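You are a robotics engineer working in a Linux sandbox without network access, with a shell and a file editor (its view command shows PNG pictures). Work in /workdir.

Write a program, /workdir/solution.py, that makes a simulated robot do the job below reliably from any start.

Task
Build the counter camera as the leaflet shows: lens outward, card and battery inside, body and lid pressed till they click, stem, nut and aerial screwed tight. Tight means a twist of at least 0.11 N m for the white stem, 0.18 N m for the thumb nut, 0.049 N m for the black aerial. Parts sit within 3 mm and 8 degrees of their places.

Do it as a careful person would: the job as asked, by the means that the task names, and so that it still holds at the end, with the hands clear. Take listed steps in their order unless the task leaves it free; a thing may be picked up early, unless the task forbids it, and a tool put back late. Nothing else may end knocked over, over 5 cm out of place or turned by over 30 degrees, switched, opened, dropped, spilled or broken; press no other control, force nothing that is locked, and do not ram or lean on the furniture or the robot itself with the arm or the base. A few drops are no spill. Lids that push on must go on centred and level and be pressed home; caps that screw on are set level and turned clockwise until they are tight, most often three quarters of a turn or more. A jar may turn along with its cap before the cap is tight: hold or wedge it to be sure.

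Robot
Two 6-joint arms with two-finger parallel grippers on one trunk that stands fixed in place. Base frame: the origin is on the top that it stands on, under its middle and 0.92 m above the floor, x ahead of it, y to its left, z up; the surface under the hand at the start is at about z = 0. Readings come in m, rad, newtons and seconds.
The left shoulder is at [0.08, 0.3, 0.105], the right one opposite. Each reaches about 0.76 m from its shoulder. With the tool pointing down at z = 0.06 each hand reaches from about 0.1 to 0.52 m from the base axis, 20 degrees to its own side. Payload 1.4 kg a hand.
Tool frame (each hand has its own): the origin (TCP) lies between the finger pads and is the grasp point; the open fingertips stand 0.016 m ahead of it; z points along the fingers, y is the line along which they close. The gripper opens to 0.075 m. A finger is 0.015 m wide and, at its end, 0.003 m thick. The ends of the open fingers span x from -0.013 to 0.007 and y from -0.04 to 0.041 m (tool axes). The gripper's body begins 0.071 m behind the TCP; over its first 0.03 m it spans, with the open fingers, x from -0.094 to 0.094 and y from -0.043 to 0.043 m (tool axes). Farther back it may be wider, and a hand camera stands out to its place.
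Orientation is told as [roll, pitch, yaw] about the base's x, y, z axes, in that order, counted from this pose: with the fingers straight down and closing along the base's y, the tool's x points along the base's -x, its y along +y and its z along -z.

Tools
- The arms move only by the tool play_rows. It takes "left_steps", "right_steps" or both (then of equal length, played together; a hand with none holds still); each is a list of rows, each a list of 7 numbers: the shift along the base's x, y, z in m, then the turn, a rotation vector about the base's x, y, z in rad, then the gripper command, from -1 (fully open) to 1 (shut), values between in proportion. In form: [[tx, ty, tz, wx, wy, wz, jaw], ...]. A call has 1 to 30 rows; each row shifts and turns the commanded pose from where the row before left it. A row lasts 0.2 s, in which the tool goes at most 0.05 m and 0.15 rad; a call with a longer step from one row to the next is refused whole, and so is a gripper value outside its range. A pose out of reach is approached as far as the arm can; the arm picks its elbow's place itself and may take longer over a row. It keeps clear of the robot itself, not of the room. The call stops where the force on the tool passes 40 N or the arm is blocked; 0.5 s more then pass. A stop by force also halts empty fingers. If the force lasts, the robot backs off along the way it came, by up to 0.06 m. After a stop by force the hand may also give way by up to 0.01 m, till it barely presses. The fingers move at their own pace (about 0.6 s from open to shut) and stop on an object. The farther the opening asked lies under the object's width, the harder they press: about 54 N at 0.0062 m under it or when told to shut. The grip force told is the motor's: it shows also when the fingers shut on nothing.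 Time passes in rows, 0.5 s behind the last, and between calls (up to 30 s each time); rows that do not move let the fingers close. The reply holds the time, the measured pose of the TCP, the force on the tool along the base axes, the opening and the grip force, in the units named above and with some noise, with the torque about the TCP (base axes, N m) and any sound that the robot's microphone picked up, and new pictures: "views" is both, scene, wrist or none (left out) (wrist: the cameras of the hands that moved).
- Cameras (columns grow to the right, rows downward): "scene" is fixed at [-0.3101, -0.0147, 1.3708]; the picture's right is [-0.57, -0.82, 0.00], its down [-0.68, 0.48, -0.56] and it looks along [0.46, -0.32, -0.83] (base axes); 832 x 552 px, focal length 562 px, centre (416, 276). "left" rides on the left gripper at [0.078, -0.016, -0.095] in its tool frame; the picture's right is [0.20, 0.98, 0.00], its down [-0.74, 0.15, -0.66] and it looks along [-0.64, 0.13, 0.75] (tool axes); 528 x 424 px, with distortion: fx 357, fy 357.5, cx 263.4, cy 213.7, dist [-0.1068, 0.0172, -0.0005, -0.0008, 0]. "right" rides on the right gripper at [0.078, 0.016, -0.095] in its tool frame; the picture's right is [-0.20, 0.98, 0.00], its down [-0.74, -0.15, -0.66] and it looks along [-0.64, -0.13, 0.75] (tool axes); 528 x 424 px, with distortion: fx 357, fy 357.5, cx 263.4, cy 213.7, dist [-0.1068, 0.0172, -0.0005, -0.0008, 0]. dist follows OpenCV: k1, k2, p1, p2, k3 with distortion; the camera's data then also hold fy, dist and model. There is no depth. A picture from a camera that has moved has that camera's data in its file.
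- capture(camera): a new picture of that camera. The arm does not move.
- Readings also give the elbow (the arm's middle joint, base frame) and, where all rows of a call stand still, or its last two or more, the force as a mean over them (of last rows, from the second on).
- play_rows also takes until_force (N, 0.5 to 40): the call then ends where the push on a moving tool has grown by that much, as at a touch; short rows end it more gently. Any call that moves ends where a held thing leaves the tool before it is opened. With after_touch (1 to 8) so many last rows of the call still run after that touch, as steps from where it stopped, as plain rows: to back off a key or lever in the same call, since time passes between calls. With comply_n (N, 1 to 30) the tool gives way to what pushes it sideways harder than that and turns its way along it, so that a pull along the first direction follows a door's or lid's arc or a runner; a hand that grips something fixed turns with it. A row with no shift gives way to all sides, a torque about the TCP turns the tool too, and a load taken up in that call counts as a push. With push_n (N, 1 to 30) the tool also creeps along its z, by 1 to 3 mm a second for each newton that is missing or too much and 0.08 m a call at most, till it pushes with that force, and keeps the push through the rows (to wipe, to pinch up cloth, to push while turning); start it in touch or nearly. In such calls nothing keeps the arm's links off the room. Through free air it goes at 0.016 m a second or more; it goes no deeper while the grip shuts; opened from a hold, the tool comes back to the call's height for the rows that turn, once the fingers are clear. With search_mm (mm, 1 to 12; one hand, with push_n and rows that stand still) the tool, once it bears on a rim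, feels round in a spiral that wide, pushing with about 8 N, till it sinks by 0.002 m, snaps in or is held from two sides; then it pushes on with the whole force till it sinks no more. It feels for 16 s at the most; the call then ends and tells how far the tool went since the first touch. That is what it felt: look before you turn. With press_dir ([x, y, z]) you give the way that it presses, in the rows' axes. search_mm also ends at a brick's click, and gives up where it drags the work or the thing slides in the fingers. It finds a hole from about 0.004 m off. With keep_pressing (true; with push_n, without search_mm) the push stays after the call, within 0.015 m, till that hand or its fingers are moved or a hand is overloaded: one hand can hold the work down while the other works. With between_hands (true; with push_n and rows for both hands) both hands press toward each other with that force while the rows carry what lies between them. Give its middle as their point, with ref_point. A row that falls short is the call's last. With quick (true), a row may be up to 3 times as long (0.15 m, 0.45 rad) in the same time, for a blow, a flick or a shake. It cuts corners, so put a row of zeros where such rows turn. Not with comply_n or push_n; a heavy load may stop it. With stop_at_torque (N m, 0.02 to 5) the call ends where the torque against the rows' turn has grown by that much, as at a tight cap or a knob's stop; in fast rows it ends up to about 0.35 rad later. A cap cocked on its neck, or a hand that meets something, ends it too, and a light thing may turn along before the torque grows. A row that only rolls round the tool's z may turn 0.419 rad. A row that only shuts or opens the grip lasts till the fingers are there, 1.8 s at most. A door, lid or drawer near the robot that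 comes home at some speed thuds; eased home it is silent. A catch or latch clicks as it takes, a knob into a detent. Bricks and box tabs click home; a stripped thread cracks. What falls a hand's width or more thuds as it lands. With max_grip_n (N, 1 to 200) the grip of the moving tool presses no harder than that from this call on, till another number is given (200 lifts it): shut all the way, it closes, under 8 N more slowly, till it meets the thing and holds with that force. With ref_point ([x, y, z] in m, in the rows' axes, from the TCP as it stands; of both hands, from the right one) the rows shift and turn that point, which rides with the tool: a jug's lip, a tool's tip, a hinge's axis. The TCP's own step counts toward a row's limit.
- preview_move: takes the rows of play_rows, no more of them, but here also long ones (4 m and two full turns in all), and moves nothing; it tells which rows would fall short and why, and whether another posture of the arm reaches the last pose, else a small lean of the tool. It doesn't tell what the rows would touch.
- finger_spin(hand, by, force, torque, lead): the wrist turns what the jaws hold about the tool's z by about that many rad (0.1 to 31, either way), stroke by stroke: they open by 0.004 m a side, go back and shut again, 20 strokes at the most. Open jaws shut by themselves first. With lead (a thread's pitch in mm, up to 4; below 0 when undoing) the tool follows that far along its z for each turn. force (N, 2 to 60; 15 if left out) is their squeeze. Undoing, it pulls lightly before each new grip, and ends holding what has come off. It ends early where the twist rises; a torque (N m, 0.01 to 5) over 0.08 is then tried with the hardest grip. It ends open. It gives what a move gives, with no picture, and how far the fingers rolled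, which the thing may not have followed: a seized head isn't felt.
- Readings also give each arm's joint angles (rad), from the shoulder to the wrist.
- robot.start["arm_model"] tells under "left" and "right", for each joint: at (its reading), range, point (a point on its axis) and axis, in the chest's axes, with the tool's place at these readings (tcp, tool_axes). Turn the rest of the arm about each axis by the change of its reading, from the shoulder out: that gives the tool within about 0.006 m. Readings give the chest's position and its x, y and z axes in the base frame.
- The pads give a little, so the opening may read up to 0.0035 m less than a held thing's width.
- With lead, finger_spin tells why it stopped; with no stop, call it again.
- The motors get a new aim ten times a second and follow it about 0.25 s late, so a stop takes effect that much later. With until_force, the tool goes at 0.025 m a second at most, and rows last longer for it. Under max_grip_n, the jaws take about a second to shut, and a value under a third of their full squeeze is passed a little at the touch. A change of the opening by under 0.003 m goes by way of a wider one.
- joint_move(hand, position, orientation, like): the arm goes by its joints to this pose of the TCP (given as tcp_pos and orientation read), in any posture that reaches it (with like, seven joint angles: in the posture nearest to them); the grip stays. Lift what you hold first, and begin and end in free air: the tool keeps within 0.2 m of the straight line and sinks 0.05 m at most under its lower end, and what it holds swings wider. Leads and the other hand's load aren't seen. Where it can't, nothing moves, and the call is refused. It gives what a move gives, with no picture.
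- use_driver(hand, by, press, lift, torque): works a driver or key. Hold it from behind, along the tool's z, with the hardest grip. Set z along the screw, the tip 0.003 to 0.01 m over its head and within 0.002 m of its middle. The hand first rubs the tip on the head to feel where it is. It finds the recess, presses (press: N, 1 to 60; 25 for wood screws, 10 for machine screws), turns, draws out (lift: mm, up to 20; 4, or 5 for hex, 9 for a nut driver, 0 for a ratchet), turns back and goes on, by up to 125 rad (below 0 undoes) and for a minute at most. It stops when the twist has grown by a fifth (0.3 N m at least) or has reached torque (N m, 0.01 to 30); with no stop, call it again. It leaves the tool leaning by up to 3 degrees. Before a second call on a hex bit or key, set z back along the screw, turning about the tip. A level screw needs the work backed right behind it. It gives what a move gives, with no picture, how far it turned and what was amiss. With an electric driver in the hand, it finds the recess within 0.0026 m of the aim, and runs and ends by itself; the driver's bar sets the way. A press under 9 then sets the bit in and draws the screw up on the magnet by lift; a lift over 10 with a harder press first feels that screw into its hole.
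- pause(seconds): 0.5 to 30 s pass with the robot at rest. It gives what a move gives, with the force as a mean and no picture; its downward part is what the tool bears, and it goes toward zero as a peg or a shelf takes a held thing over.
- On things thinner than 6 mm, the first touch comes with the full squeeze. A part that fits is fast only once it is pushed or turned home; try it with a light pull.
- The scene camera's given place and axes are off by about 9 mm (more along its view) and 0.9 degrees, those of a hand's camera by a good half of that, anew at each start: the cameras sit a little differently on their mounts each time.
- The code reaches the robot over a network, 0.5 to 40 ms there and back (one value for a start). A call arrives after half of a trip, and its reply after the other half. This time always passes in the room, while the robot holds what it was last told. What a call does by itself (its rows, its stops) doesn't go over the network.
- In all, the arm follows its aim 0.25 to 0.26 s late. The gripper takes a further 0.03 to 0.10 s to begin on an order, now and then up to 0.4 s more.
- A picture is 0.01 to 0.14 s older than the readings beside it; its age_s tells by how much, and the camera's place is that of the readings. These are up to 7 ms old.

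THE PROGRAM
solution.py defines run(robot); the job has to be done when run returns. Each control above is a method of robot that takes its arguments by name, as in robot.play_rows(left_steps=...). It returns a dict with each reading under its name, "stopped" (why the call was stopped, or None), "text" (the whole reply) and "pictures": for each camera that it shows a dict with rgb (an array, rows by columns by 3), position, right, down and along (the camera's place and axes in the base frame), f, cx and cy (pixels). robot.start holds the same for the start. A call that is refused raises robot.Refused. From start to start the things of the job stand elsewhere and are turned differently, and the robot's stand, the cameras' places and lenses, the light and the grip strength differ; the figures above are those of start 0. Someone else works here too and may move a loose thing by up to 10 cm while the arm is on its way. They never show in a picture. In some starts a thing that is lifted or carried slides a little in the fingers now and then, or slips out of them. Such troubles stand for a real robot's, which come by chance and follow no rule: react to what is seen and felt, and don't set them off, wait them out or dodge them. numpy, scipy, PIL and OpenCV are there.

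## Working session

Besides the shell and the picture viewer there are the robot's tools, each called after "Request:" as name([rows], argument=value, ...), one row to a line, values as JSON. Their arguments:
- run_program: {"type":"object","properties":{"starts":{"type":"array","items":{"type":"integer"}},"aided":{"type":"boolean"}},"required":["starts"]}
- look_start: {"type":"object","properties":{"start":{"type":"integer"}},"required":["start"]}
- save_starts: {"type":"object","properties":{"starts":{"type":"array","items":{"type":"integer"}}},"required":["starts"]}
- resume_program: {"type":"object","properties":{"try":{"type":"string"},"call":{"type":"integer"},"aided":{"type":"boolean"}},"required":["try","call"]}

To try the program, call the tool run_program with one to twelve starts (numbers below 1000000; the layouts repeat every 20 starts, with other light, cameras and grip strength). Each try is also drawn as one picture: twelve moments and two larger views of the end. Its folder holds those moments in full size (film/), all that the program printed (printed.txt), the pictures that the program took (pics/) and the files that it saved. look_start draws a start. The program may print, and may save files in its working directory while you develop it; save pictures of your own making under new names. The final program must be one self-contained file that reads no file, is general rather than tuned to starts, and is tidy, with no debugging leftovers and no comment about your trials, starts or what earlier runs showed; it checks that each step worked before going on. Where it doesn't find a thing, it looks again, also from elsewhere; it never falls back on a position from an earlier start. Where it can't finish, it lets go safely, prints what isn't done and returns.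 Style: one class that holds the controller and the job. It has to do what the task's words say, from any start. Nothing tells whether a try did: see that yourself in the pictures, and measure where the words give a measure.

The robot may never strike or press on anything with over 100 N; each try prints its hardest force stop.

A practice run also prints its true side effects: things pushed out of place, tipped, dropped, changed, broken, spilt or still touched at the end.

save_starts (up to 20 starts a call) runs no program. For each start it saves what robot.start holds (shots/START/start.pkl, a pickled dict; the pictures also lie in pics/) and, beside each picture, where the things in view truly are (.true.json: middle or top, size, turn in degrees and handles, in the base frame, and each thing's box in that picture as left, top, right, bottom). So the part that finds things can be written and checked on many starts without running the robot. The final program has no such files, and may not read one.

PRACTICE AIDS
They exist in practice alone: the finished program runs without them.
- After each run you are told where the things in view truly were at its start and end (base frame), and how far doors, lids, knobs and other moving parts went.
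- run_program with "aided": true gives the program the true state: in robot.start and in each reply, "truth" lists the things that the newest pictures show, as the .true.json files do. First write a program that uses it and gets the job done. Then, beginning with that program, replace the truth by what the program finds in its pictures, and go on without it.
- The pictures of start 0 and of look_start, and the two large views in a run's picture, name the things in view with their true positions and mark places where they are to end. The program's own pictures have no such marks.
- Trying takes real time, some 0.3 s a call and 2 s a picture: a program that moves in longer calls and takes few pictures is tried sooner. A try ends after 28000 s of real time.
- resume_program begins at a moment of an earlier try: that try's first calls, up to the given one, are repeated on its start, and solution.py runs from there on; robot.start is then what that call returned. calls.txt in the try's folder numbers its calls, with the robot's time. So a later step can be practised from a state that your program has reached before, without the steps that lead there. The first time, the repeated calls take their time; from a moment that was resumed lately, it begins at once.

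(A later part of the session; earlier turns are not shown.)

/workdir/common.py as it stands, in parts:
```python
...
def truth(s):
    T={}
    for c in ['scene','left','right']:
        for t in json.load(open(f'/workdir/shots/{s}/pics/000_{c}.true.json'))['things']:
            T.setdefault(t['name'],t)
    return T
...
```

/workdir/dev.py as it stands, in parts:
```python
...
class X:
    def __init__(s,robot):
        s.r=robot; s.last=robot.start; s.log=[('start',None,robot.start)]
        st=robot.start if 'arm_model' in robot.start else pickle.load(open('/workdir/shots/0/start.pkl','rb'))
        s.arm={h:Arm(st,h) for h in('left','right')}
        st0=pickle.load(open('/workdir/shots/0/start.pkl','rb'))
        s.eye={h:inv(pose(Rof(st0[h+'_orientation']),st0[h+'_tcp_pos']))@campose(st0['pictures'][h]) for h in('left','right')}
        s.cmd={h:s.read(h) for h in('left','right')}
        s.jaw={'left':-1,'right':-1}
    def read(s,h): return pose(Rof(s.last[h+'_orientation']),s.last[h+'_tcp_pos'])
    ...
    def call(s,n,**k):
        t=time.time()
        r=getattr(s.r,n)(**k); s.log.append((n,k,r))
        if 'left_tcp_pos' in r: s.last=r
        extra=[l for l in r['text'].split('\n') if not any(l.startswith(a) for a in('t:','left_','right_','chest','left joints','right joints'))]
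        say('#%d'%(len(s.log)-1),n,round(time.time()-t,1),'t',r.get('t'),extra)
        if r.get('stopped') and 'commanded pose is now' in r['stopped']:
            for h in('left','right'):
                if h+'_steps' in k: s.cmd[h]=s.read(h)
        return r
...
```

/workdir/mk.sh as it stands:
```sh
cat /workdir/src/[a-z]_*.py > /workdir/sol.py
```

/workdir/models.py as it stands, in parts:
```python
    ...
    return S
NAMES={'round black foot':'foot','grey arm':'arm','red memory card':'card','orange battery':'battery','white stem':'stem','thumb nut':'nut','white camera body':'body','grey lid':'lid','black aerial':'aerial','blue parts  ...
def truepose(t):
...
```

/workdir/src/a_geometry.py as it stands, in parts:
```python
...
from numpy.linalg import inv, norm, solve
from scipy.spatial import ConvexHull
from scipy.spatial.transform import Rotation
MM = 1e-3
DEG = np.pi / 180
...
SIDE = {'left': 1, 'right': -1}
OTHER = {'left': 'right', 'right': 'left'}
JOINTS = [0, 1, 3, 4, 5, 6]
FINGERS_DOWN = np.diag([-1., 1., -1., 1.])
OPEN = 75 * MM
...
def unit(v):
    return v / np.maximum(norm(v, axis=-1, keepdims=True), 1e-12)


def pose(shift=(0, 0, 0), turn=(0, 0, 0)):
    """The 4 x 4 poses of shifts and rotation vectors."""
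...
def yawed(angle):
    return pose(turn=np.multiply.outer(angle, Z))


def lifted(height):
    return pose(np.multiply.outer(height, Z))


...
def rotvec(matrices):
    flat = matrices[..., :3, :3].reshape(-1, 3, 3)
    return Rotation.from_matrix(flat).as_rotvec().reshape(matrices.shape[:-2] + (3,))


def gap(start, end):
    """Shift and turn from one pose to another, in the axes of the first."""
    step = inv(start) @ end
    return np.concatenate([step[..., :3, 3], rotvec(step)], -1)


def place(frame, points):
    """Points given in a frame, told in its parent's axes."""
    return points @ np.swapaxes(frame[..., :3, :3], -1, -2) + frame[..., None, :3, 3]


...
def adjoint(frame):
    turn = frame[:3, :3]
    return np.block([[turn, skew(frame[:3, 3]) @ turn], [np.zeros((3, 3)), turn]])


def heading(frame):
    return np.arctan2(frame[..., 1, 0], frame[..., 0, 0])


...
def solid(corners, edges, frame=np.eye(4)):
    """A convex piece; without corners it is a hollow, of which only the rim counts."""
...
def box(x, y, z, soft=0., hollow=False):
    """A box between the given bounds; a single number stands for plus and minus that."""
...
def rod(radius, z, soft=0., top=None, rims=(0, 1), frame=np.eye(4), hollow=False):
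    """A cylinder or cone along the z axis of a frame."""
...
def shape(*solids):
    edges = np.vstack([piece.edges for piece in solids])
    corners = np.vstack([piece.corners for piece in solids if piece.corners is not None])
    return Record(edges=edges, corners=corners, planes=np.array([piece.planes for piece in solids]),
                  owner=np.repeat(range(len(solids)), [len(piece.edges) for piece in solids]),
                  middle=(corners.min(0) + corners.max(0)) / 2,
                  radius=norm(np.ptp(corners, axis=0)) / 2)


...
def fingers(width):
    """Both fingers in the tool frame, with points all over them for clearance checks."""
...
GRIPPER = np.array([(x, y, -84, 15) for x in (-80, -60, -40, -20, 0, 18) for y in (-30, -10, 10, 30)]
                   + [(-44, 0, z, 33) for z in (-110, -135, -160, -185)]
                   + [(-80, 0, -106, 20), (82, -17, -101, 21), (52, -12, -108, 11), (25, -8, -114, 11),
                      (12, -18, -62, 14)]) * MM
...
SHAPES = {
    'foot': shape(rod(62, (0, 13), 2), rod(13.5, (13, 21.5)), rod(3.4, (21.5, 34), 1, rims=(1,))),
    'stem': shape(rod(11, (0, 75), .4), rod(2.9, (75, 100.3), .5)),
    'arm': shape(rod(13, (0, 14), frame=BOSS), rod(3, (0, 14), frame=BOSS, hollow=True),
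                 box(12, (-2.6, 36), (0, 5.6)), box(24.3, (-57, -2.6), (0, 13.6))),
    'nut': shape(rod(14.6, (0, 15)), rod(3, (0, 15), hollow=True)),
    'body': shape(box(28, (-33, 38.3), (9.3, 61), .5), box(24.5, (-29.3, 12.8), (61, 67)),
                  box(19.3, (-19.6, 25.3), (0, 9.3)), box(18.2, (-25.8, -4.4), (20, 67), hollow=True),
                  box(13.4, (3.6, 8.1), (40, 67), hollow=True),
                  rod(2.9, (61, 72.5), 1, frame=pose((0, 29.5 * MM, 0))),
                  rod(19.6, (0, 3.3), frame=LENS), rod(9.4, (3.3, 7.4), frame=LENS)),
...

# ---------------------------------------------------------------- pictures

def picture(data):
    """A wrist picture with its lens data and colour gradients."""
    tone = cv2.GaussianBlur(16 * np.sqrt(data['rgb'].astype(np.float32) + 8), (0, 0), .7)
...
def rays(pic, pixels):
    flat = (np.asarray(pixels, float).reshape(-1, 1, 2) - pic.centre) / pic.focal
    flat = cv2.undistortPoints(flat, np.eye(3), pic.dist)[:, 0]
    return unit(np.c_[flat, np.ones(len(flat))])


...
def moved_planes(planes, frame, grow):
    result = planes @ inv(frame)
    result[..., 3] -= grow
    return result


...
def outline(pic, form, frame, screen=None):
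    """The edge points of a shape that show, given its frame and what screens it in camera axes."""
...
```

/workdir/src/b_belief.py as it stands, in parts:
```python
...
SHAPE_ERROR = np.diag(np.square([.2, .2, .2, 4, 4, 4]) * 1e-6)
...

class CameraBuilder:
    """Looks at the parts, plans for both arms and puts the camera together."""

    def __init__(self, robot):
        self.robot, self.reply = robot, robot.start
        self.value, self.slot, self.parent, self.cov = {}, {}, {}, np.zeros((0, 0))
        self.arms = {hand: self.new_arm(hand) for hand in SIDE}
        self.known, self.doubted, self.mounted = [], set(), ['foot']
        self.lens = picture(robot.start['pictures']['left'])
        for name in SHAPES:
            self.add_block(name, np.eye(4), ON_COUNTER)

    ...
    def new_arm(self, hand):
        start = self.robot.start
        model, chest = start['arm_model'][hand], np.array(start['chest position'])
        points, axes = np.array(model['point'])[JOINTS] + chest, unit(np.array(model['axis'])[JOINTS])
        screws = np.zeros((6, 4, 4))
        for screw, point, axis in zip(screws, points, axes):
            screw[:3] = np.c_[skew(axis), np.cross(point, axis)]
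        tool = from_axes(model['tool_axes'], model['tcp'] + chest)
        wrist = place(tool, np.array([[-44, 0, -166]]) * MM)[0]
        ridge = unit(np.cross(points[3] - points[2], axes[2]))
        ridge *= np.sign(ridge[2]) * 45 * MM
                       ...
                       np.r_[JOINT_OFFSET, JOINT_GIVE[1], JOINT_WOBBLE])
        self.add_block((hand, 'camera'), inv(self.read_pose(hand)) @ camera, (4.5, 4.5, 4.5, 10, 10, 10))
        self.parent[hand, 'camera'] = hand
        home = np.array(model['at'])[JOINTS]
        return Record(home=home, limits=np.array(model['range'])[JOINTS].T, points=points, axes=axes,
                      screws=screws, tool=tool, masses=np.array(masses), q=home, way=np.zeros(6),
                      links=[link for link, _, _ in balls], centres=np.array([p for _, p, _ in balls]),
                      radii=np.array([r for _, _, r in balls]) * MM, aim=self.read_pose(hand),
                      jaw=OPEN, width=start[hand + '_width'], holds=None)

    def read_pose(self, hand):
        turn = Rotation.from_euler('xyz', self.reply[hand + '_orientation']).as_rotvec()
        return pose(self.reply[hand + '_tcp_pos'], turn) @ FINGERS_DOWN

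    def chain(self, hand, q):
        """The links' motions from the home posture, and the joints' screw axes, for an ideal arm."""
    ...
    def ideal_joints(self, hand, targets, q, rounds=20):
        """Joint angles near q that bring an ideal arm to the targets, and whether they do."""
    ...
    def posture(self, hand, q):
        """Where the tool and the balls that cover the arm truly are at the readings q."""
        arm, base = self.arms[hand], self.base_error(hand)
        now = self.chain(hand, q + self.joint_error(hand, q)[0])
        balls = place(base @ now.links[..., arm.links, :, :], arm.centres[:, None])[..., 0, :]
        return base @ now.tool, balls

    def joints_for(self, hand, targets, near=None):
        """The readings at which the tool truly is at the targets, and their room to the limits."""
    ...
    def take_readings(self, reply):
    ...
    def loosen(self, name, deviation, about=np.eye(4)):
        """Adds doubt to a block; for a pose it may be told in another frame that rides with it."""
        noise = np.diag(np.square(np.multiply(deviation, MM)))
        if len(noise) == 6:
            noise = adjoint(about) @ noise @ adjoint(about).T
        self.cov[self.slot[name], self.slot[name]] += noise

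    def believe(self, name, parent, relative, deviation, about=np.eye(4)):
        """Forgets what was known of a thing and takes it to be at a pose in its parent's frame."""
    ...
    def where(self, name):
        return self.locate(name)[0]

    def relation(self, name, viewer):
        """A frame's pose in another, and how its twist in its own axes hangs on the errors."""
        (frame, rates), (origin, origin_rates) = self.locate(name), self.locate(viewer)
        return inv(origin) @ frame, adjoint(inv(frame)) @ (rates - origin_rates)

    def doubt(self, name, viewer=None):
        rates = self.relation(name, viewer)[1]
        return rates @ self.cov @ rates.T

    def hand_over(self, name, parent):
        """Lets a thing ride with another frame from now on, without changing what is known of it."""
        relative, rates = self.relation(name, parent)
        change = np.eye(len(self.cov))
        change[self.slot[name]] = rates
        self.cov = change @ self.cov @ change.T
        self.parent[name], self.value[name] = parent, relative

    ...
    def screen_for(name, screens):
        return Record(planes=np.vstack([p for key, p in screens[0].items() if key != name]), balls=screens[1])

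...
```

View /workdir/v/a.png

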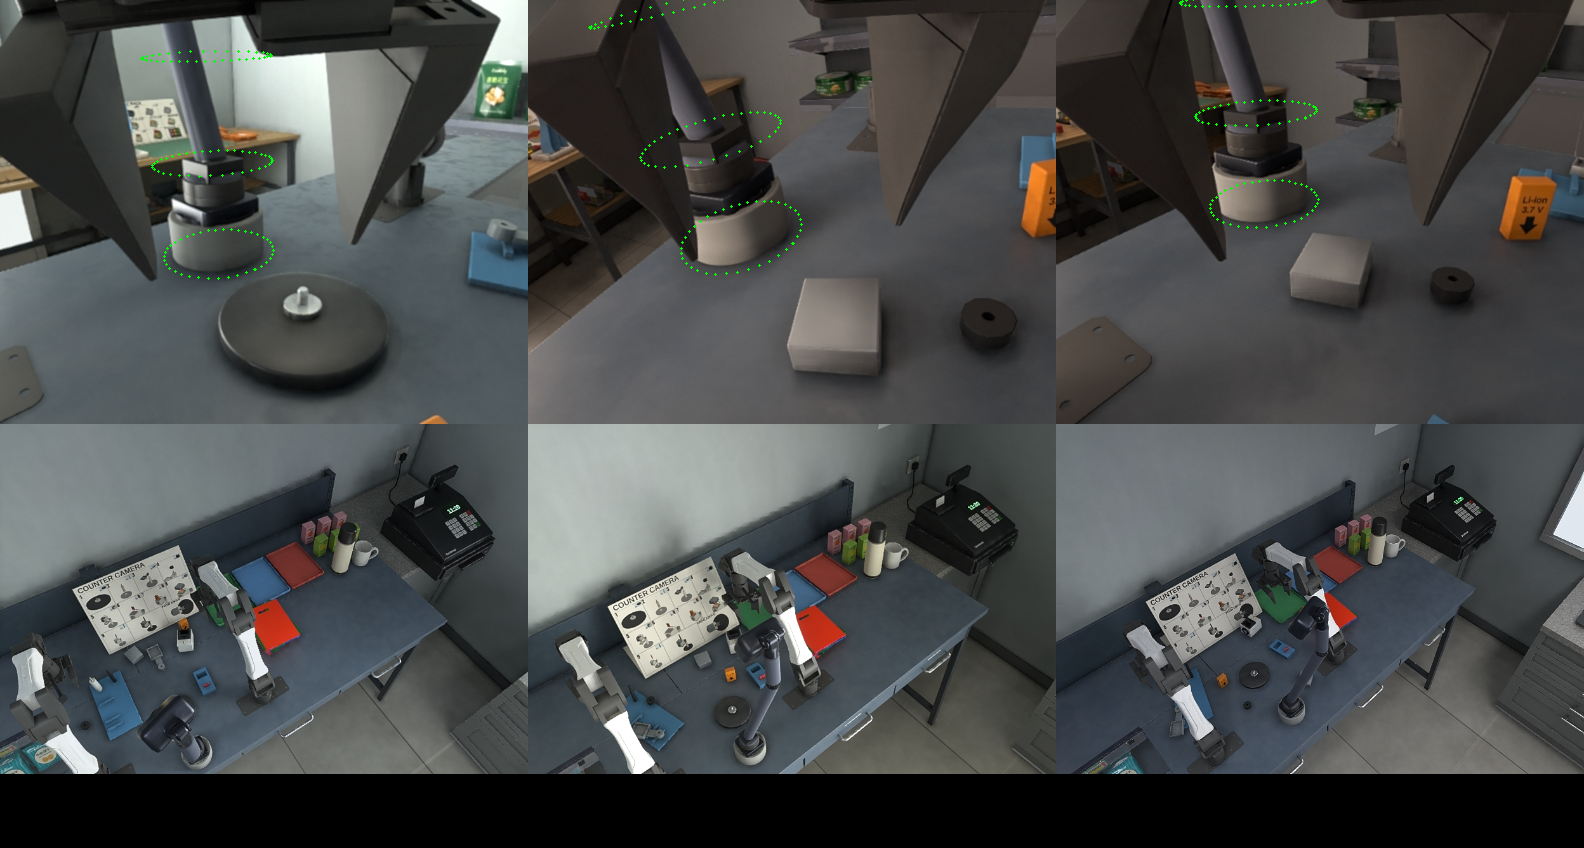

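```bash
cd /workdir; python - <<'E'
import re
s=open('src/a_geometry.py').read()
s=s.replace("""box(19.3, (-19.6, 25.3), (0, 9.3)), box(18.2, (-25.8, -4.4), (20, 67), hollow=True),
                  box(13.4, (3.6, 8.1), (40, 67), hollow=True),
""","""box(20, (-20.3, 25.7), (0, 9.3)), box(17.8, (-26, -6.4), (20, 66.3), hollow=True),
""").replace("box(24.5, (-29.3, 12.8), (61, 67))","box(24.4, (-29.3, 12.8), (61, 67))").replace("box(12, (-2.6, 36), (0, 5.6)), box(24.3, (-57, -2.6), (0, 13.6))","box(12, (-2.3, 36), (0, 5.6)), box(24.4, (-57, -2.3), (0, 13.6))")
s=s.replace("""    return Record(edges=edges, corners=corners, planes""","""    skin = np.vstack([corners, edges[edges[:, 13] == 0, :3][::2]])
    return Record(edges=edges, corners=corners, skin=skin, planes""")
s=s.replace("""

# ---------------------------------------------------------------- pictures
""","""
# Room that the arms keep out of: the robot's mast and arm sockets, the leaflet, the goods at the sides.
KEEP_OUT = [shape(rod(54, (0, 100)), rod(40, (100, 500), top=105, frame=pose(10 * MM * X))),
            *(shape(rod(45, (0, 130), frame=pose((.06, side * .3, 0)))) for side in (1, -1)),
            shape(solid([(x, y, z) for x, z in ((.53, 0), (.69, .3), (.8, 0), (.8, .3)) for y in (-.3, .19)], [])),
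            shape(box((100, 700), (-700, -375), (0, 60)), box((420, 700), (-375, -260), (0, 20))),
            shape(box((-100, 700), (560, 900), (0, 250)))]


def distances(form, frame, points):
    \"\"\"How far points are at least from a shape; negative inside it.\"\"\"
    local = place(inv(frame), points.reshape(-1, 3))
    result = norm(local - form.middle, axis=1) - form.radius
    near = result < 70 * MM
    planes = form.planes.reshape(-1, 4)
    heights = local[near] @ planes[:, :3].T + planes[:, 3]
    result[near] = heights.reshape(-1, *form.planes.shape[:2]).max(2).min(1)
    return result.reshape(points.shape[:-1])


# ---------------------------------------------------------------- pictures
""")
open('src/a_geometry.py','w').write(s)
s=open('src/b_belief.py').read()
s=s.replace("jaw=OPEN, width","trim=np.zeros(6), jaw=OPEN, width")
s=s.replace("""        self.lens = picture""","""        self.random = np.random.default_rng(0)
        self.lens = picture""")
s=s.replace("""

class CameraBuilder:""","""
PAD = np.array([1, 0, 11]) * MM
PITCHES = np.array([0, 10, 20, 30, 40]) * DEG
ALL_ROUND = [(yaw, None) for yaw in range(0, 360, 15)]
# For each part: where the pads take it (mm), the yaws of the tool with the width between the pads,
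# its width if it is round, and the squeeze in N.
GRIPS = {
    'foot': Record(at=(0, 0, 21), ways=ALL_ROUND, width=27, squeeze=50),
    'stem': Record(at=(0, 0, 60), ways=ALL_ROUND, width=22, squeeze=30),
    'arm': Record(at=(0, 44.3, 10), ways=[(side + yaw, None) for side in (90, 270) for yaw in (-30, -15, 0, 15, 30)],
                  width=26, squeeze=40),
    'nut': Record(at=(0, 0, 10), ways=ALL_ROUND, width=29, squeeze=30),
    'body': Record(at=(0, 2.7, 42), ways=[(90, 56), (270, 56)], squeeze=45),
    'card': Record(at=(0, 0, 28), ways=[(0, 2), (180, 2), (90, 24), (270, 24)], squeeze=20),
    'battery': Record(at=(0, 0, 51), ways=[(0, 18), (180, 18), (90, 34), (270, 34)], squeeze=30),
    'lid': Record(at=(0, 0, 13), ways=[(0, 50), (180, 50), (90, 56), (270, 56)], squeeze=40),
    'aerial': Record(at=(0, 0, 36), ways=ALL_ROUND, width=13.4, squeeze=20),
}
# For each part, in the leaflet's order: what it goes on and where it sits there (mm), how much
# higher it is as it enters, and by how many degrees it can turn and still be the same.
SEATS = {
    'stem': Record(on='foot', at=(0, 0, 21.5), entry=12.5, period=0),
    'arm': Record(on='stem', at=(0, -44.3, 75), entry=25.5, period=360),
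    'nut': Record(on='arm', at=(0, 44.3, 14), entry=11.5, period=0),
    'body': Record(on='arm', at=(0, -32.35, 4.5), entry=9.3, period=360),
    'card': Record(on='body', at=(0, 5.7, 44), entry=23, period=180),
    'battery': Record(on='body', at=(0, -16.2, 19), entry=48, period=180),
    'lid': Record(on='body', at=(0, -8.25, 61), entry=16, period=180),
    'aerial': Record(on='body', at=(0, 29.5, 61), entry=11.5, period=0),
}


class CameraBuilder:""")
open('src/b_belief.py','w').write(s)
E
cat > src/c_motion.py <<'E'

    def look(self, *hands):
        """Takes a picture with each hand's camera and corrects the belief; returns the fits."""
        return {hand: self.study(hand, self.snap(hand)) for hand in hands}

    def snap(self, hand):
        return picture(self.call('capture', camera=hand)['pictures'][hand])

    # ------------------------------------------------------------ room

    def riders(self, name):
        """A thing and all that is mounted on it."""
        return [name] + [rider for other in self.known if self.parent[other] == name for rider in self.riders(other)]

    def load(self, hand):
        """Points on all that a hand carries, in its tool frame."""
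        return np.vstack([np.zeros((0, 3))] + [place(self.relation(name, hand)[0], SHAPES[name].skin)
                                               for name in self.riders(hand)[1:]])

    def surroundings(self, hand, without=()):
        skipped = self.riders(hand) + list(without)
        return [(SHAPES[name], self.where(name)) for name in self.known if name not in skipped]

    def room(self, hand, q, width=None, load=None, things=None, other=True, floor=0.):
        """The least clearance at each posture, for the fingers with their load and for the arm."""
        arm = self.arms[hand]
        tool, balls = self.posture(hand, np.reshape(q, (-1, 6)))
        skin = np.vstack([fingers(round(width or arm.width, 3)).skin, self.load(hand) if load is None else load])
        points = np.concatenate([balls, place(tool, skin)], 1)
        free = points[..., 2] - floor
        things = self.surroundings(hand) if things is None else things
        for form, frame in things + [(zone, np.eye(4)) for zone in KEEP_OUT]:
            free = np.minimum(free, distances(form, frame, points))
        own = slice(-len(GRIPPER), None)
        near = norm(balls[:, own, None] - balls[:, None, :4], axis=-1) - arm.radii[:4] + 10 * MM
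        free[:, len(arm.radii) - len(GRIPPER):len(arm.radii)] = np.minimum(free[:, :len(arm.radii)][:, own], near.min(-1))
        if other is not False:
            mate = self.arms[OTHER[hand]]
            mate_tool, mate_balls = self.posture(OTHER[hand], mate.q if other is True else other)
            tips = place(mate_tool, fingers(round(mate.width, 3)).skin[::9])
            centres, radii = np.vstack([mate_balls, tips]), np.r_[mate.radii, np.full(len(tips), 8 * MM)]
            squares = (points ** 2).sum(-1, keepdims=True) + (centres ** 2).sum(1) - 2 * points @ centres.T
            free = np.minimum(free, (np.sqrt(squares.clip(0)) - radii).min(-1) - 12 * MM)
        count = len(arm.radii)
        return free[:, count:].min(1), (free[:, :count] - arm.radii).min(1)

    def between(self, start, end, step=.05):
        count = int(np.abs(end - start).max() / step) + 1
        return start + np.outer(np.arange(1, count + 1) / count, end - start)

    def route(self, hand, goal, width):
        """Postures to pass on a free way to the goal, high over the counter; None if there is none."""
        arm, things = self.arms[hand], self.surroundings(hand)
        ends = np.array([arm.q, goal])

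        def free(q):
            return np.minimum(*self.room(hand, q, width, things=things))

        places, slack = self.posture(hand, ends)[0][:, :3, 3], free(ends) - 1.5 * MM

        def passable(q):
            tool = self.posture(hand, q)[0]
            away = norm(tool[:, None, :3, 3] - places, axis=2)
            needed = np.minimum((slack + .15 * away).min(1), 16 * MM)
            aside = norm(tool[:, None, :2, 3] - places[:, :2], axis=2)
            high = np.minimum((places[:, 2] + .8 * aside - 10 * MM).min(1), .12)
            return (free(q) > needed) & (tool[:, 2, 3] > high)

        def clear(start, end):
            return passable(self.between(start, end)).all()

        if clear(*ends):
            return [goal]
        raised = self.posture(hand, ends)[0][:, None] + lifted(np.linspace(.02, .12, 4)) - np.eye(4)
        above = self.joints_for(hand, raised, ends[:, None])[0].reshape(-1, 6)
        mixes = ends[0] + self.random.random((300, 1)) * (ends[1] - ends[0])
        scatter = self.random.normal(size=(300, 6)) * (.3, .35, .35, .4, .4, .5) * np.linspace(.3, 1.5, 300)[:, None]
        stops = np.vstack([above, mixes + scatter - (0, .15, .1, .1, 0, 0), self.rest(hand)])
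        stops = stops.clip(arm.limits[0] + .08, arm.limits[1] - .08)
        stops = stops[passable(stops)]
        nodes = np.vstack([ends, stops])
        lengths = norm((nodes[:, None] - nodes) * (1.5, 1.5, 1.2, .8, .6, .4), axis=2) + .1
        checked = set()
        for _ in range(250):
            before = shortest_path(lengths, indices=0, return_predecessors=True)[1]
            way = [1]
            while way[-1] > 0:
                way.append(before[way[-1]])
            if way[-1] < 0:
                break
            blocked = next((leg for leg in zip(way, way[1:])
                            if leg not in checked and not (clear(*nodes[list(leg)]) and not checked.add(leg))), None)
            if blocked is None:
                return list(nodes[way[-2::-1]])
            lengths[blocked] = lengths[blocked[::-1]] = np.inf
        return None

    def rest(self, hand):
        """A posture high at the hand's own side."""
        return np.array([.35 * SIDE[hand], -.1, 1.25, 1.2, np.pi / 2, 0])

    # ------------------------------------------------------------ moving

    def call(self, tool, **arguments):
        reply = getattr(self.robot, tool)(**arguments)
        if 'left_tcp_pos' in reply:
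            self.take_readings(reply)
        return reply

    def rows(self, hand, postures):
        """Rows that take the commanded pose through the postures, and the pose where they end."""
        arm = self.arms[hand]
        poses = np.concatenate([[arm.aim], self.chain(hand, np.array(postures) + arm.trim).tool])
        turns = rotvec(poses[1:] @ inv(poses[:-1]))
        shifts = np.diff(poses[:, :3, 3], axis=0)
        parts = np.ceil(np.maximum(norm(shifts, axis=1) / .049, norm(turns, axis=1) / .148)).clip(1).astype(int)
        rows = np.c_[shifts / parts[:, None], turns / parts[:, None], np.full(len(parts), 1 - 2 * arm.jaw / OPEN)]
        return np.repeat(rows, parts, axis=0), poses[-1]

    def play(self, hand, postures, **options):
        """Moves through the postures; tells whether the arm got to the end."""
        arm = self.arms[hand]
        rows, arm.aim = self.rows(hand, postures)
        for first in range(0, len(rows), 30):
            reply = self.call('play_rows', **{hand + '_steps': rows[first:first + 30].tolist()}, **options)
            if reply['stopped'] or 'out of reach' in reply['text']:
                arm.aim, arm.trim = self.read_pose(hand), np.zeros(6)
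                return False
        return True

    def commanded(self, hand):
        arm = self.arms[hand]
        return self.ideal_joints(hand, arm.aim, arm.q)[0] - arm.trim

    def travel(self, hand, goal, jaw=None):
        """Takes the arm to a posture by a free way, asking the other arm to make room if need be."""
        arm = self.arms[hand]
        width = arm.width if arm.holds else max(arm.width, jaw or 0)
        way = self.route(hand, goal, width)
        if way is None and self.park(OTHER[hand]):
            way = self.route(hand, goal, width)
        if way is None:
            return False
        arm.trim = np.zeros(6)
        postures, start = [], self.commanded(hand)
        for end in way:
            fine = np.vstack([start, self.between(start, end, .02)])
            tools = self.chain(hand, fine).tool
            steps = np.abs(gap(tools[:-1], tools[1:]))
            pace = np.maximum(norm(steps[:, :3], axis=1) / .04, norm(steps[:, 3:], axis=1) / .135).max() * len(steps)
            count = int(pace) + 2
            postures += list(start + np.outer(np.r_[(np.arange(1, count) - .4) / (count - .8), 1], end - start))
            start = end
        if jaw is not None and not arm.holds:
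            arm.jaw = jaw
        return self.play(hand, postures + [goal])

    def park(self, hand):
        """Takes an arm out of the way; tells whether it had to move for that."""
        arm = self.arms[hand]
        if norm(arm.q - self.rest(hand)) < .1 or self.route(hand, self.rest(hand), arm.width) is None:
            return False
        return self.travel(hand, self.rest(hand))

    def line(self, hand, target, step=10 * MM, **options):
        """Moves the tool straight to a true pose."""
        start = self.commanded(hand)
        begin = self.posture(hand, start)[0]
        way = gap(begin, target)
        count = int(max(norm(way[:3]) / step, norm(way[3:]) / .1)) + 1
        shares = np.arange(1, count + 1)[:, None] / count
        postures, margins = self.joints_for(hand, begin @ pose(shares * way[:3], shares * way[3:]), start)
        if margins.min() < -.5:
            return False
        low, high = self.arms[hand].limits
        return self.play(hand, postures.clip(low + .02, high - .02), **options)

    def settle(self, hand, target, point=PAD, tolerance=.8 * MM, tries=5):
        """Nudges the command till the readings put a point of the tool where the target has it."""
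        arm = self.arms[hand]
        goal = self.joints_for(hand, target, arm.q)[0]
        for _ in range(tries):
            miss = place(self.where(hand), point[None]) - place(target, point[None])
            if norm(miss * (1, 1, .5)) < tolerance and norm(gap(self.where(hand), target)[3:]) < .02:
                return True
            arm.trim = (self.commanded(hand) + arm.trim - goal + .9 * (goal - arm.q)).clip(-.02, .02)
            self.play(hand, [goal])
        return False

    def set_jaw(self, hand, width, **options):
        self.arms[hand].jaw = min(width, OPEN)
        return self.play(hand, [self.commanded(hand)], **options)

    def wake(self):
        """Raises both hands from where they start, and ties the commanded poses to known ones."""
        for hand, arm in self.arms.items():
            self.line(hand, lifted(28 * MM) @ self.where(hand))
            self.play(hand, list(self.between(self.commanded(hand), self.rest(hand), .06)))
            turn = Rotation.from_matrix((arm.aim @ FINGERS_DOWN)[:3, :3]).as_euler('xyz')
            self.call('joint_move', hand=hand, position=arm.aim[:3, 3].tolist(), orientation=turn.tolist(),
                      like=self.reply[hand + '_joint angles'])

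    # ------------------------------------------------------------ viewpoints

    def viewpoints(self, hand, point, distance, elevation, rows=(70, 150), count=900):
        """Postures with room around them from which a hand's camera sees a point."""
        draw = self.random.uniform
        up, about = draw(*elevation, count) * DEG, draw(-np.pi, np.pi, count)
        sight = np.c_[np.cos(up) * np.cos(about), np.cos(up) * np.sin(about), -np.sin(up)]
        ray = rays(self.lens, np.c_[draw(230, 300, count), draw(*rows, count)])
        axis = np.cross(ray, sight)
        aimed = pose(turn=unit(axis) * np.arctan2(norm(axis, axis=1), (ray * sight).sum(1))[:, None])
        cameras = pose(point - sight * draw(*distance, (count, 1)), sight * draw(-np.pi, np.pi, (count, 1))) @ aimed
        tools = cameras @ inv(self.value[hand, 'camera'])
        q, margins = self.joints_for(hand, tools)
        kept = np.flatnonzero((margins > .08) & (np.abs(q[:, 4] - np.pi / 2) < 1.2) & (tools[:, 2, 3] > .1))
        kept = kept[np.minimum(*self.room(hand, q[kept], OPEN)) > 22 * MM] if len(kept) else kept
        return q[kept], cameras[kept]

    def view(self, hand, name, viewer=None, distance=(.16, .26), elevation=(25, 85), rows=(70, 150), point=None):
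        """Goes to where the camera learns most about a thing's pose, alone or against another."""
        arm, form = self.arms[hand], SHAPES[name]
        if point is None:
            point = place(self.where(name), form.middle[None])[0]
        postures, cameras = self.viewpoints(hand, point, distance, elevation, rows, 2000)
        screens, back = self.screens(hand), self.where((hand, 'camera'))
        names = [name] + [viewer] * (viewer is not None)
        about = adjoint(inv(self.where(name)) @ pose(point))
        worth = []
        order = np.argsort(norm(postures - arm.q, axis=1) + self.random.random(len(postures)) * 3)[:30]
        for q, camera in zip(postures[order], cameras[order]):
            change = inv(camera) @ back
            planes = {key: p if key == hand else moved_planes(p, change, 0) for key, p in screens[0].items()}
            moved = planes, np.c_[place(change, screens[1][:, :3]), screens[1][:, 3]]
            blur = np.zeros((6, 6))
            for thing in names:
                seen = outline(self.lens, SHAPES[thing], inv(camera) @ self.where(thing), self.screen_for(thing, moved))
                rows = seen.rows[seen.rim] @ adjoint(inv(self.where(thing)) @ self.where(name)) @ about
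                blur += inv(rows.T @ rows + np.diag(1 / np.square([4e-3] * 3 + [.05] * 3)))
            if viewer is not None:
                blur = inv(inv(blur) + inv(inv(about) @ self.doubt(name, viewer) @ inv(about).T + SHAPE_ERROR))
            worth.append(-np.log(blur[:3, :3].trace()) - .15 * norm(q - arm.q))
        return any(self.travel(hand, postures[order[k]], OPEN) for k in np.argsort(worth)[::-1][:3])

    # ------------------------------------------------------------ grips

    @staticmethod
    def grips(name):
        """All ways to hold a part: tool poses in its frame, with their widths, yaws and pitches."""
        table = GRIPS[name]
        yaws, widths, pitches = np.array([(yaw * DEG, (width or table.width) * MM, pitch)
                                          for pitch in PITCHES for yaw, width in table.ways]).T
        tools = (pose(np.multiply(table.at, MM), np.outer(yaws, Z)) @ pose(turn=np.outer(-pitches, Y))
                 @ FINGERS_DOWN @ pose(-PAD))
        return Record(tools=tools, widths=widths, yaws=yaws, pitches=pitches)

    def ease(self, hand, name, frame, rises, gape, things):
        """How well each grip suits a part at a pose and at the given heights over it; < 0: not at all."""
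        grips = self.grips(name)
        q, margins = self.joints_for(hand, frame @ lifted(np.array(rises))[:, None] @ grips.tools)
        ease = np.minimum(margins.min(0) - .05, .25) / .25
        ease[(np.abs(q[..., 4] - np.pi / 2) > 1.25).any(0)] = -1
        for width in np.unique(grips.widths):
            chosen = np.flatnonzero((ease > 0) & (grips.widths == width))
            if len(chosen):
                tips, arm = self.room(hand, q[:, chosen], min(width + 2 * gape, OPEN), np.zeros((0, 3)), things, False)
                free = np.minimum((tips + 2 * MM) / (4 * MM), arm / (12 * MM)).reshape(len(rises), -1).min(0)
                ease[chosen] = np.minimum(ease[chosen], free - .4)
        return ease

    def pick(self, hand, name, choice):
        """Takes a part with one of its grips and lifts it; tells whether it is in the hand."""
        arm, grips = self.arms[hand], self.grips(name)
        grip, width = grips.tools[choice], grips.widths[choice]
        above = lifted(SHAPES[name].corners[:, 2].max() - GRIPS[name].at[2] * MM + 22 * MM).clip(None, None)
        above = lifted(min(above[2, 3], 45 * MM))
        q, margin = self.joints_for(hand, self.where(name) @ above @ grip)
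        if margin < 0 or not self.travel(hand, q, min(width + 16 * MM, OPEN)):
            return False
        fit = self.look(hand)[hand].get(name)
        if fit is None or not fit.good:
            return False
        self.line(hand, self.where(name) @ above @ grip)
        self.line(hand, self.where(name) @ grip)
        self.settle(hand, self.where(name) @ grip, tolerance=1.2 * MM)
        self.set_jaw(hand, 0, max_grip_n=GRIPS[name].squeeze)
        if not -4.5 * MM < arm.width - width < 2.5 * MM:
            return False
        self.take_hold(hand, name, grip)
        self.line(hand, self.where(name) @ lifted(30 * MM) @ inv(self.value[name]))
        return True

    def take_hold(self, hand, name, grip):
        """Believes a part to sit between the pads, which centre it and set it square."""
        self.arms[hand].holds = name
        pad = pose(PAD)
        slip = gap(pad, self.relation(name, hand)[0] @ grip @ pad) * (1, 0, 1, 0, 1, 0)
        self.believe(name, hand, pad @ pose(slip[:3], slip[3:]) @ inv(grip @ pad), (1.5, .5, 1.5, 20, 50, 40), grip @ pad)

    def let_go(self, hand, parent, deviation, gape=4 * MM):
        arm = self.arms[hand]
        name, arm.holds = arm.holds, None
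        self.hand_over(name, parent)
        self.loosen(name, deviation)
        self.set_jaw(hand, arm.width + 2 * gape + 2 * MM)

    def seat(self, name):
        """The pose of a part that sits in its place."""
        return self.where(SEATS[name].on) @ pose(np.multiply(SEATS[name].at, MM))
E
sed -i 's/^from scipy.spatial import ConvexHull/from scipy.sparse.csgraph import shortest_path\nfrom scipy.spatial import ConvexHull/' src/a_geometry.py; sh mk.sh
cat > devx.py <<'E'
"""development hooks: logging, truth, overlays, snapshots"""
import sys,pickle,time,traceback,os
sys.path.insert(0,'/workdir')
import sol
from sol import *
np.set_printoptions(linewidth=220,suppress=True,precision=1)
NAMES={'round black foot':'foot','grey arm':'arm','red memory card':'card','orange battery':'battery','white stem':'stem','thumb nut':'nut','white camera body':'body','grey lid':'lid','black aerial':'aerial','blue parts board':'board','blue parts block':'block'}
def say(*a):
    with open('log.txt','a') as f: print(*a,file=f)
def tpose(t): return pose(t['centre'],Z*np.radians(t['yaw']))@lifted(-t['size'][2]/2)
class Dev(CameraBuilder):
    n=0;truth={};quiet=False
    def call(s,tool,**k):
        t=time.time();r=super().call(tool,**k);s.n+=1
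        for o in r.get('truth',[]):
            if o['name'] in NAMES:s.truth={**s.truth,NAMES[o['name']]:o}
        if tool=='capture':s.fresh=[NAMES[o['name']] for o in r.get('truth',[]) if o['name'] in NAMES];return r
        extra=[l for l in r['text'].split('\n') if l.strip() and not any(l.startswith(a) for a in('t:','left_','right_','chest','left joints','right joints'))]
        hs=[h for h in SIDE if h+'_steps' in k or k.get('hand')==h]
        o={a:(round(b,4) if isinstance(b,float) else b) for a,b in k.items() if 'steps' not in a and a not in('hand','position','orientation','like')}
        say('#%d'%s.n,'t%.0f'%r.get('t',0),tool[:6],*['%s n%d %s F%s M%.2f w%.1f g%.0f'%(h[0],len(k.get(h+'_steps',[])),place(s.where(h),PAD[None])[0]*1e3,np.array(r[h+'_contact_force']).round(),r[h+'_torque'][2],r[h+'_width']*1e3,r[h+'_gripper_force']) for h in hs if h+'_torque' in r],o or '',' | '.join(extra)[:400])
        return r
    def study(s,h,pic):
        f=super().study(h,pic)
        say('#%d'%s.n,'  look',h[0],' '.join('%s:%d/%d/%d%s'%(k[:4],v.count,v.quality*100,v.surprise,'' if v.good else '!') for k,v in f.items()))
        im=cv2.resize(pic.rgb[...,::-1],None,fx=2,fy=2,interpolation=cv2.INTER_CUBIC);im=(255*(im/255.)**.75).astype(np.uint8)
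        for k,v in f.items():
            for (a,b),hit in zip(v.seen.pixels*2+.5,v.hits):cv2.circle(im,(int(a*8),int(b*8)),9,((0,255,0) if v.good else (0,255,255)) if hit else (0,0,255),-1,cv2.LINE_AA,3)
        cv2.imwrite('ov_%03d_%s.jpg'%(s.n,h[0]),im[::-1,::-1],[1,85])
        return f
    def seed(s):
        for k,o in s.truth.items():
            if k not in s.known:s.believe(k,None,tpose(o),(2,2,.5,2,2,20) if o['tilt']==0 else (3,3,2,150,150,40),pose(SHAPES[k].middle))
    def report(s,*names):
        for k in names:
            T=s.where(k);o=s.truth.get(k);c=place(T,SHAPES[k].middle[None]*(0,0,1))[0]
            say('   ',k,'bel',c*1e3,'yaw %.1f tilt %.1f'%(heading(T)/DEG,np.arccos(min(T[2,2],1))/DEG),'| true',o and (o['centre'],o['yaw'],o['tilt']))
    def snapshot(s,tag):
        pickle.dump({k:v for k,v in s.__dict__.items() if k!='robot' and k!='lens'},open('snap_%s.pkl'%tag,'wb'));say('=== snapshot',tag,'call',s.n)
    @classmethod
    def restore(c,robot,path):
        s=c.__new__(c);s.__dict__.update(pickle.load(open(path,'rb')));s.robot=robot
        s.lens=picture(pickle.load(open('/workdir/shots/0/start.pkl','rb'))['pictures']['left']);return s
    def tsurvey(s):
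        s.truth={NAMES[o['name']]:o for o in s.robot.start['truth'] if o['name'] in NAMES};s.seed();s.wake()
        for h,pts in(('left',[(.4,.27),(.25,.25),(.3,.05)]),('right',[(.4,-.12),(.22,-.15),(.3,.05)])):
            for p in pts:
                q,C=s.viewpoints(h,np.r_[p,0],(.28,.36),(45,80))
                s.travel(h,q[np.argmin(norm(q-s.arms[h].q,axis=1))],OPEN);pic=s.snap(h);s.seed();s.study(h,pic)
            s.park(h)
def guard(f):
    def run(robot):
        try:f(robot)
        except BaseException:say(traceback.format_exc());print('EXC',traceback.format_exc()[-300:])
    return run
E
cat > fake.py <<'E'
"""kinematic stand-in for the robot, to shake out errors before a real try"""
import sys,os,pickle
from devx import *
class Fake:
    class Refused(Exception):pass
    def __init__(s,n):
        import json
        s.start=pickle.load(open(f'/workdir/shots/{n}/start.pkl','rb'));s.st=dict(s.start);s.st['stopped']=None;s.st['text']='';s.m=CameraBuilder(s);T={}
        for c in['scene','left','right']:
            for t in json.load(open(f'/workdir/shots/{n}/pics/000_{c}.true.json'))['things']:T.setdefault(t['name'],t)
        s.start['truth']=list(T.values())
    def play_rows(s,**k):
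        s.st=dict(s.st);s.m.reply=s.st
        for h in SIDE:
            if h+'_steps' not in k:continue
            T=s.m.read_pose(h);q=np.array(s.st[h+'_joint angles'])[JOINTS];assert 0<len(k[h+'_steps'])<=30
            for r in k[h+'_steps']:
                assert norm(r[:3])<=.05 and norm(r[3:6])<=.15 and abs(r[6])<=1,r
                p=T[:3,3]+r[:3];T=pose(turn=r[3:6])@T;T[:3,3]=p;q,ok=s.m.ideal_joints(h,T,q);lo,hi=s.m.arms[h].limits
                if not ok or (q<lo).any() or (q>hi).any():say('FAKE limit',q*1e3)
            s.st[h+'_tcp_pos']=T[:3,3];s.st[h+'_orientation']=Rotation.from_matrix((T@FINGERS_DOWN)[:3,:3]).as_euler('xyz');s.st[h+'_joint angles']=np.insert(q,2,0);s.st[h+'_width']=max((1-r[6])*OPEN/2,s.held.get(h,0));s.st['t']+=.5+.2*len(k[h+'_steps'])
        return s.st
    held={}
    def capture(s,camera):return dict(pictures={camera:dict(s.start['pictures'][camera],rgb=s.start['pictures'][camera]['rgb']*0)},text='')
    def __getattr__(s,n):return lambda **k:s.st
def blind():
    def study(s,h,pic):return {k:Record(good=True,quality=1,count=50) for k in s.known}
    Dev.study=study
    o=Dev.pick
    def pick(s,h,name,choice):
        s.robot.held[h]=s.grips(name).widths[choice]-.001;return o(s,h,name,choice)
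    Dev.pick=pick
    l=Dev.let_go
    def let_go(s,h,*a,**k):
        s.robot.held[h]=0;return l(s,h,*a,**k)
    Dev.let_go=let_go
if __name__=='__main__':
    os.makedirs('/tmp/fk',exist_ok=True);os.chdir('/tmp/fk');open('log.txt','w');blind();import solution;solution.run(Fake(int(sys.argv[1])))
E
cat > solution.py <<'E'
import sys; sys.path.insert(0,'/workdir')
from devx import *
def align_over(c,h,name,yaw,rise,helper=True):
    """servo the held part to rise over its seat"""
    def target():
        S=c.seat(name);T=pose(S[:3,3],yaw*Z) if SEATS[name].period==0 else S@yawed(yaw)
        return T@lifted(rise)@inv(c.value[name])
    for i in range(3):
        c.line(h,target());c.settle(h,target(),c.value[name][:3,3],.6*MM)
        c.look(*([h,OTHER[h]] if helper else [h]))
        e=gap(c.seat(name),c.where(name));say('   err',e*1e3,'sd',np.sqrt(c.doubt(name,SEATS[name].on).diagonal())*1e3);c.report(name,SEATS[name].on)
        if norm(e[:2])<.7*MM:break
    return target
@guard
def run(robot):
    c=Dev(robot);c.tsurvey();h='left';name='stem'
    c.view(h,name);c.look(h);g=c.grips(name)
    e1=c.ease(h,name,c.where(name),[0,.03],8*MM,c.surroundings(h));e2=c.ease(h,name,c.seat(name),[0,.025],4*MM,c.surroundings(h,[name]))
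    say('ease',(e1.reshape(5,-1)*10).round().astype(int),(e2.reshape(5,-1)*10).round().astype(int),sep='\n') if 0 else 0
    row=next(i for i in range(5) if (e2.reshape(5,-1)[i]>0).sum()>=7 and e1.reshape(5,-1)[i].max()>0);say('pitch row',row)
    k=row*24+e1.reshape(5,-1)[row].argmax();say('pick',c.pick(h,name,k));c.look(h);c.report(name)
    ok=np.flatnonzero(e2.reshape(5,-1)[row]>0);S=c.seat(name);out=np.arctan2(S[1,3]-.3,S[0,3]-.06)
    yaw=out+.7-g.yaws[k]
    q,m=c.joints_for(h,pose(S[:3,3]+Z*.025,yaw*Z)@inv(c.value[name]));say('margin',m);c.travel(h,q);c.look(h)
    c.view('right',name,'foot',point=S[:3,3]+Z*.015,elevation=(10,60));c.look('right')
    t=align_over(c,h,name,yaw,.016)
    c.snapshot('stem')
    c.line(h,lifted(-.012)@t(),2*MM,until_force=6);c.look(h,'right');c.report(name,'foot')
    c.call('pause',seconds=.5)
    if row==0:
        for i in range(3):
            c.call('finger_spin',hand=h,by=6.3,force=15,torque=.15,lead=1.0);c.loosen(name,(1,1,3,10,10,0));c.look('right');c.report(name,'foot')
E
export OMP_NUM_THREADS=1; time python fake.py 18; cat /tmp/fk/log.txt | cut -c1-170
```

```text
#1 t1 play_r l n3 [395.7 298.3 113.8] F[ 0. -0. -0.] M-0.01 w75.0 g0  
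#2 t4 play_r l n10 [379.1 184.4 310.7] F[ 0. -0. -0.] M-0.01 w75.0 g0  
#3 t4 joint_ l n0 [379.1 184.4 310.7] F[ 0. -0. -0.] M-0.01 w75.0 g0  
#4 t5 play_r r n3 [ 402.4 -296.6  130. ] F[0. 0. 0.] M-0.01 w75.0 g0  
#5 t7 play_r r n10 [ 379.1 -415.8  310.6] F[0. 0. 0.] M-0.01 w75.0 g0  
#6 t7 joint_ r n0 [ 379.1 -415.8  310.6] F[0. 0. 0.] M-0.01 w75.0 g0  
#7 t9 play_r l n8 [315.9 272.2 150.3] F[ 0. -0. -0.] M-0.01 w75.0 g0  
#9 t12 play_r l n10 [206.5 227.4 156.9] F[ 0. -0. -0.] M-0.01 w75.0 g0  
#11 t14 play_r l n8 [200.3 143.1 176.4] F[ 0. -0. -0.] M-0.01 w75.0 g0  
#13 t16 play_r l n8 [378.5 183.  310.7] F[ 0. -0. -0.] M-0.01 w75.0 g0  
#14 t18 play_r r n10 [ 317.5 -214.7  200.2] F[0. 0. 0.] M-0.01 w75.0 g0  
#16 t21 play_r r n11 [ 221.4 -261.8  132.2] F[0. 0. 0.] M-0.01 w75.0 g0  
#18 t24 play_r r n11 [285.1 -69.9 157.3] F[0. 0. 0.] M-0.01 w75.0 g0  
#20 t29 play_r r n22 [ 379.1 -415.8  310.6] F[0. 0. 0.] M-0.01 w75.0 g0  
#21 t32 play_r l n13 [368.4 253.3 111.4] F[ 0. -0. -0.] M-0.01 w75.0 g0  
pitch row 0
#23 t34 play_r l n9 [376.2 250.4 113.5] F[ 0. -0. -0.] M-0.01 w38.0 g0  
#25 t35 play_r l n1 [376.  249.  113.5] F[ 0. -0. -0.] M-0.01 w38.0 g0  
#26 t36 play_r l n5 [376.  249.   68.5] F[ 0. -0. -0.] M-0.01 w38.0 g0  
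#27 t37 play_r l n1 [376.  249.   68.5] F[ 0. -0. -0.] M-0.01 w21.0 g0 {'max_grip_n': 30} 
#28 t38 play_r l n3 [376.  249.   98.5] F[ 0. -0. -0.] M-0.01 w21.0 g0  
pick True
    stem bel [376.  249.   88.6] yaw -96.0 tilt 0.0 | true ([0.376, 0.249, 0.059], -96.0, 0)
margin 0.20164859632582632
#30 t42 play_r l n19 [268.   63.  106.5] F[ 0. -0. -0.] M-0.01 w21.0 g0  
#32 t46 play_r r n16 [264.3 -42.   92.8] F[0. 0. 0.] M-0.01 w75.0 g0  
#34 t47 play_r l n1 [268.   63.   97.5] F[ 0. -0. -0.] M-0.01 w21.0 g0  
   err [   -0.     -0.     16.      0.      0.  -1791.1] sd [13.6 11.7  9.3 44.5 64.5 58.3]
    stem bel [268.   63.   87.6] yaw 156.4 tilt 0.0 | true ([0.376, 0.249, 0.059], -96.0, 0)
    foot bel [268.  63.  17.] yaw -101.0 tilt 0.0 | true ([0.268, 0.063, 0.017], -101.0, 0)
=== snapshot stem call 36
#37 t49 play_r l n6 [268.   63.   85.5] F[ 0. -0. -0.] M-0.01 w21.0 g0 {'until_force': 6} 
    stem bel [268.   63.   75.6] yaw 156.4 tilt 0.0 | true ([0.376, 0.249, 0.059], -96.0, 0)
    foot bel [268.  63.  17.] yaw -101.0 tilt 0.0 | true ([0.268, 0.063, 0.017], -101.0, 0)
#40 t49 pause {'seconds': 0.5} 
#41 t49 finger l n0 [268.   63.   85.5] F[ 0. -0. -0.] M-0.01 w21.0 g0 {'by': 6.3, 'force': 15, 'torque': 0.15, 'lead': 1.0} 
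    stem bel [268.   63.   75.6] yaw 156.4 tilt 0.0 | true ([0.376, 0.249, 0.059], -96.0, 0)
    foot bel [268.  63.  17.] yaw -101.0 tilt 0.0 | true ([0.268, 0.063, 0.017], -101.0, 0)
#43 t49 finger l n0 [268.   63.   85.5] F[ 0. -0. -0.] M-0.01 w21.0 g0 {'by': 6.3, 'force': 15, 'torque': 0.15, 'lead': 1.0} 
    stem bel [268.   63.   75.6] yaw 156.4 tilt 0.0 | true ([0.376, 0.249, 0.059], -96.0, 0)
    foot bel [268.  63.  17.] yaw -101.0 tilt 0.0 | true ([0.268, 0.063, 0.017], -101.0, 0)
#45 t49 finger l n0 [268.   63.   85.5] F[ 0. -0. -0.] M-0.01 w21.0 g0 {'by': 6.3, 'force': 15, 'torque': 0.15, 'lead': 1.0} 
    stem bel [268.   63.   75.6] yaw 156.4 tilt 0.0 | true ([0.376, 0.249, 0.059], -96.0, 0)
    foot bel [268.  63.  17.] yaw -101.0 tilt 0.0 | true ([0.268, 0.063, 0.017], -101.0, 0)
real	0m5.687s
user	0m4.467s
sys	0m0.899s
```

```bash
cd /workdir; sed -i 's/np.array(\[.35 \* SIDE\[hand\], -.1, 1.25, 1.2, np.pi \/ 2, 0\])/np.array([-.25 * SIDE[hand], -.25, .95, 1.15, np.pi \/ 2, 0])/' src/c_motion.py; sh mk.sh; export OMP_NUM_THREADS=1; python fake.py 5; head -3 /tmp/fk/log.txt; grep -i "fake\|trace\|row \|pick" /tmp/fk/log.txt
```

```text
#1 t1 play_r l n3 [394.9 297.1 123.6] F[-1. -0.  1.] M-0.02 w75.0 g0  
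#2 t4 play_r l n12 [346.8 372.8 471.4] F[-1. -0.  1.] M-0.02 w75.0 g0  
#3 t4 joint_ l n0 [346.8 372.8 471.4] F[-1. -0.  1.] M-0.02 w75.0 g0  
pitch row 0
pick True
```

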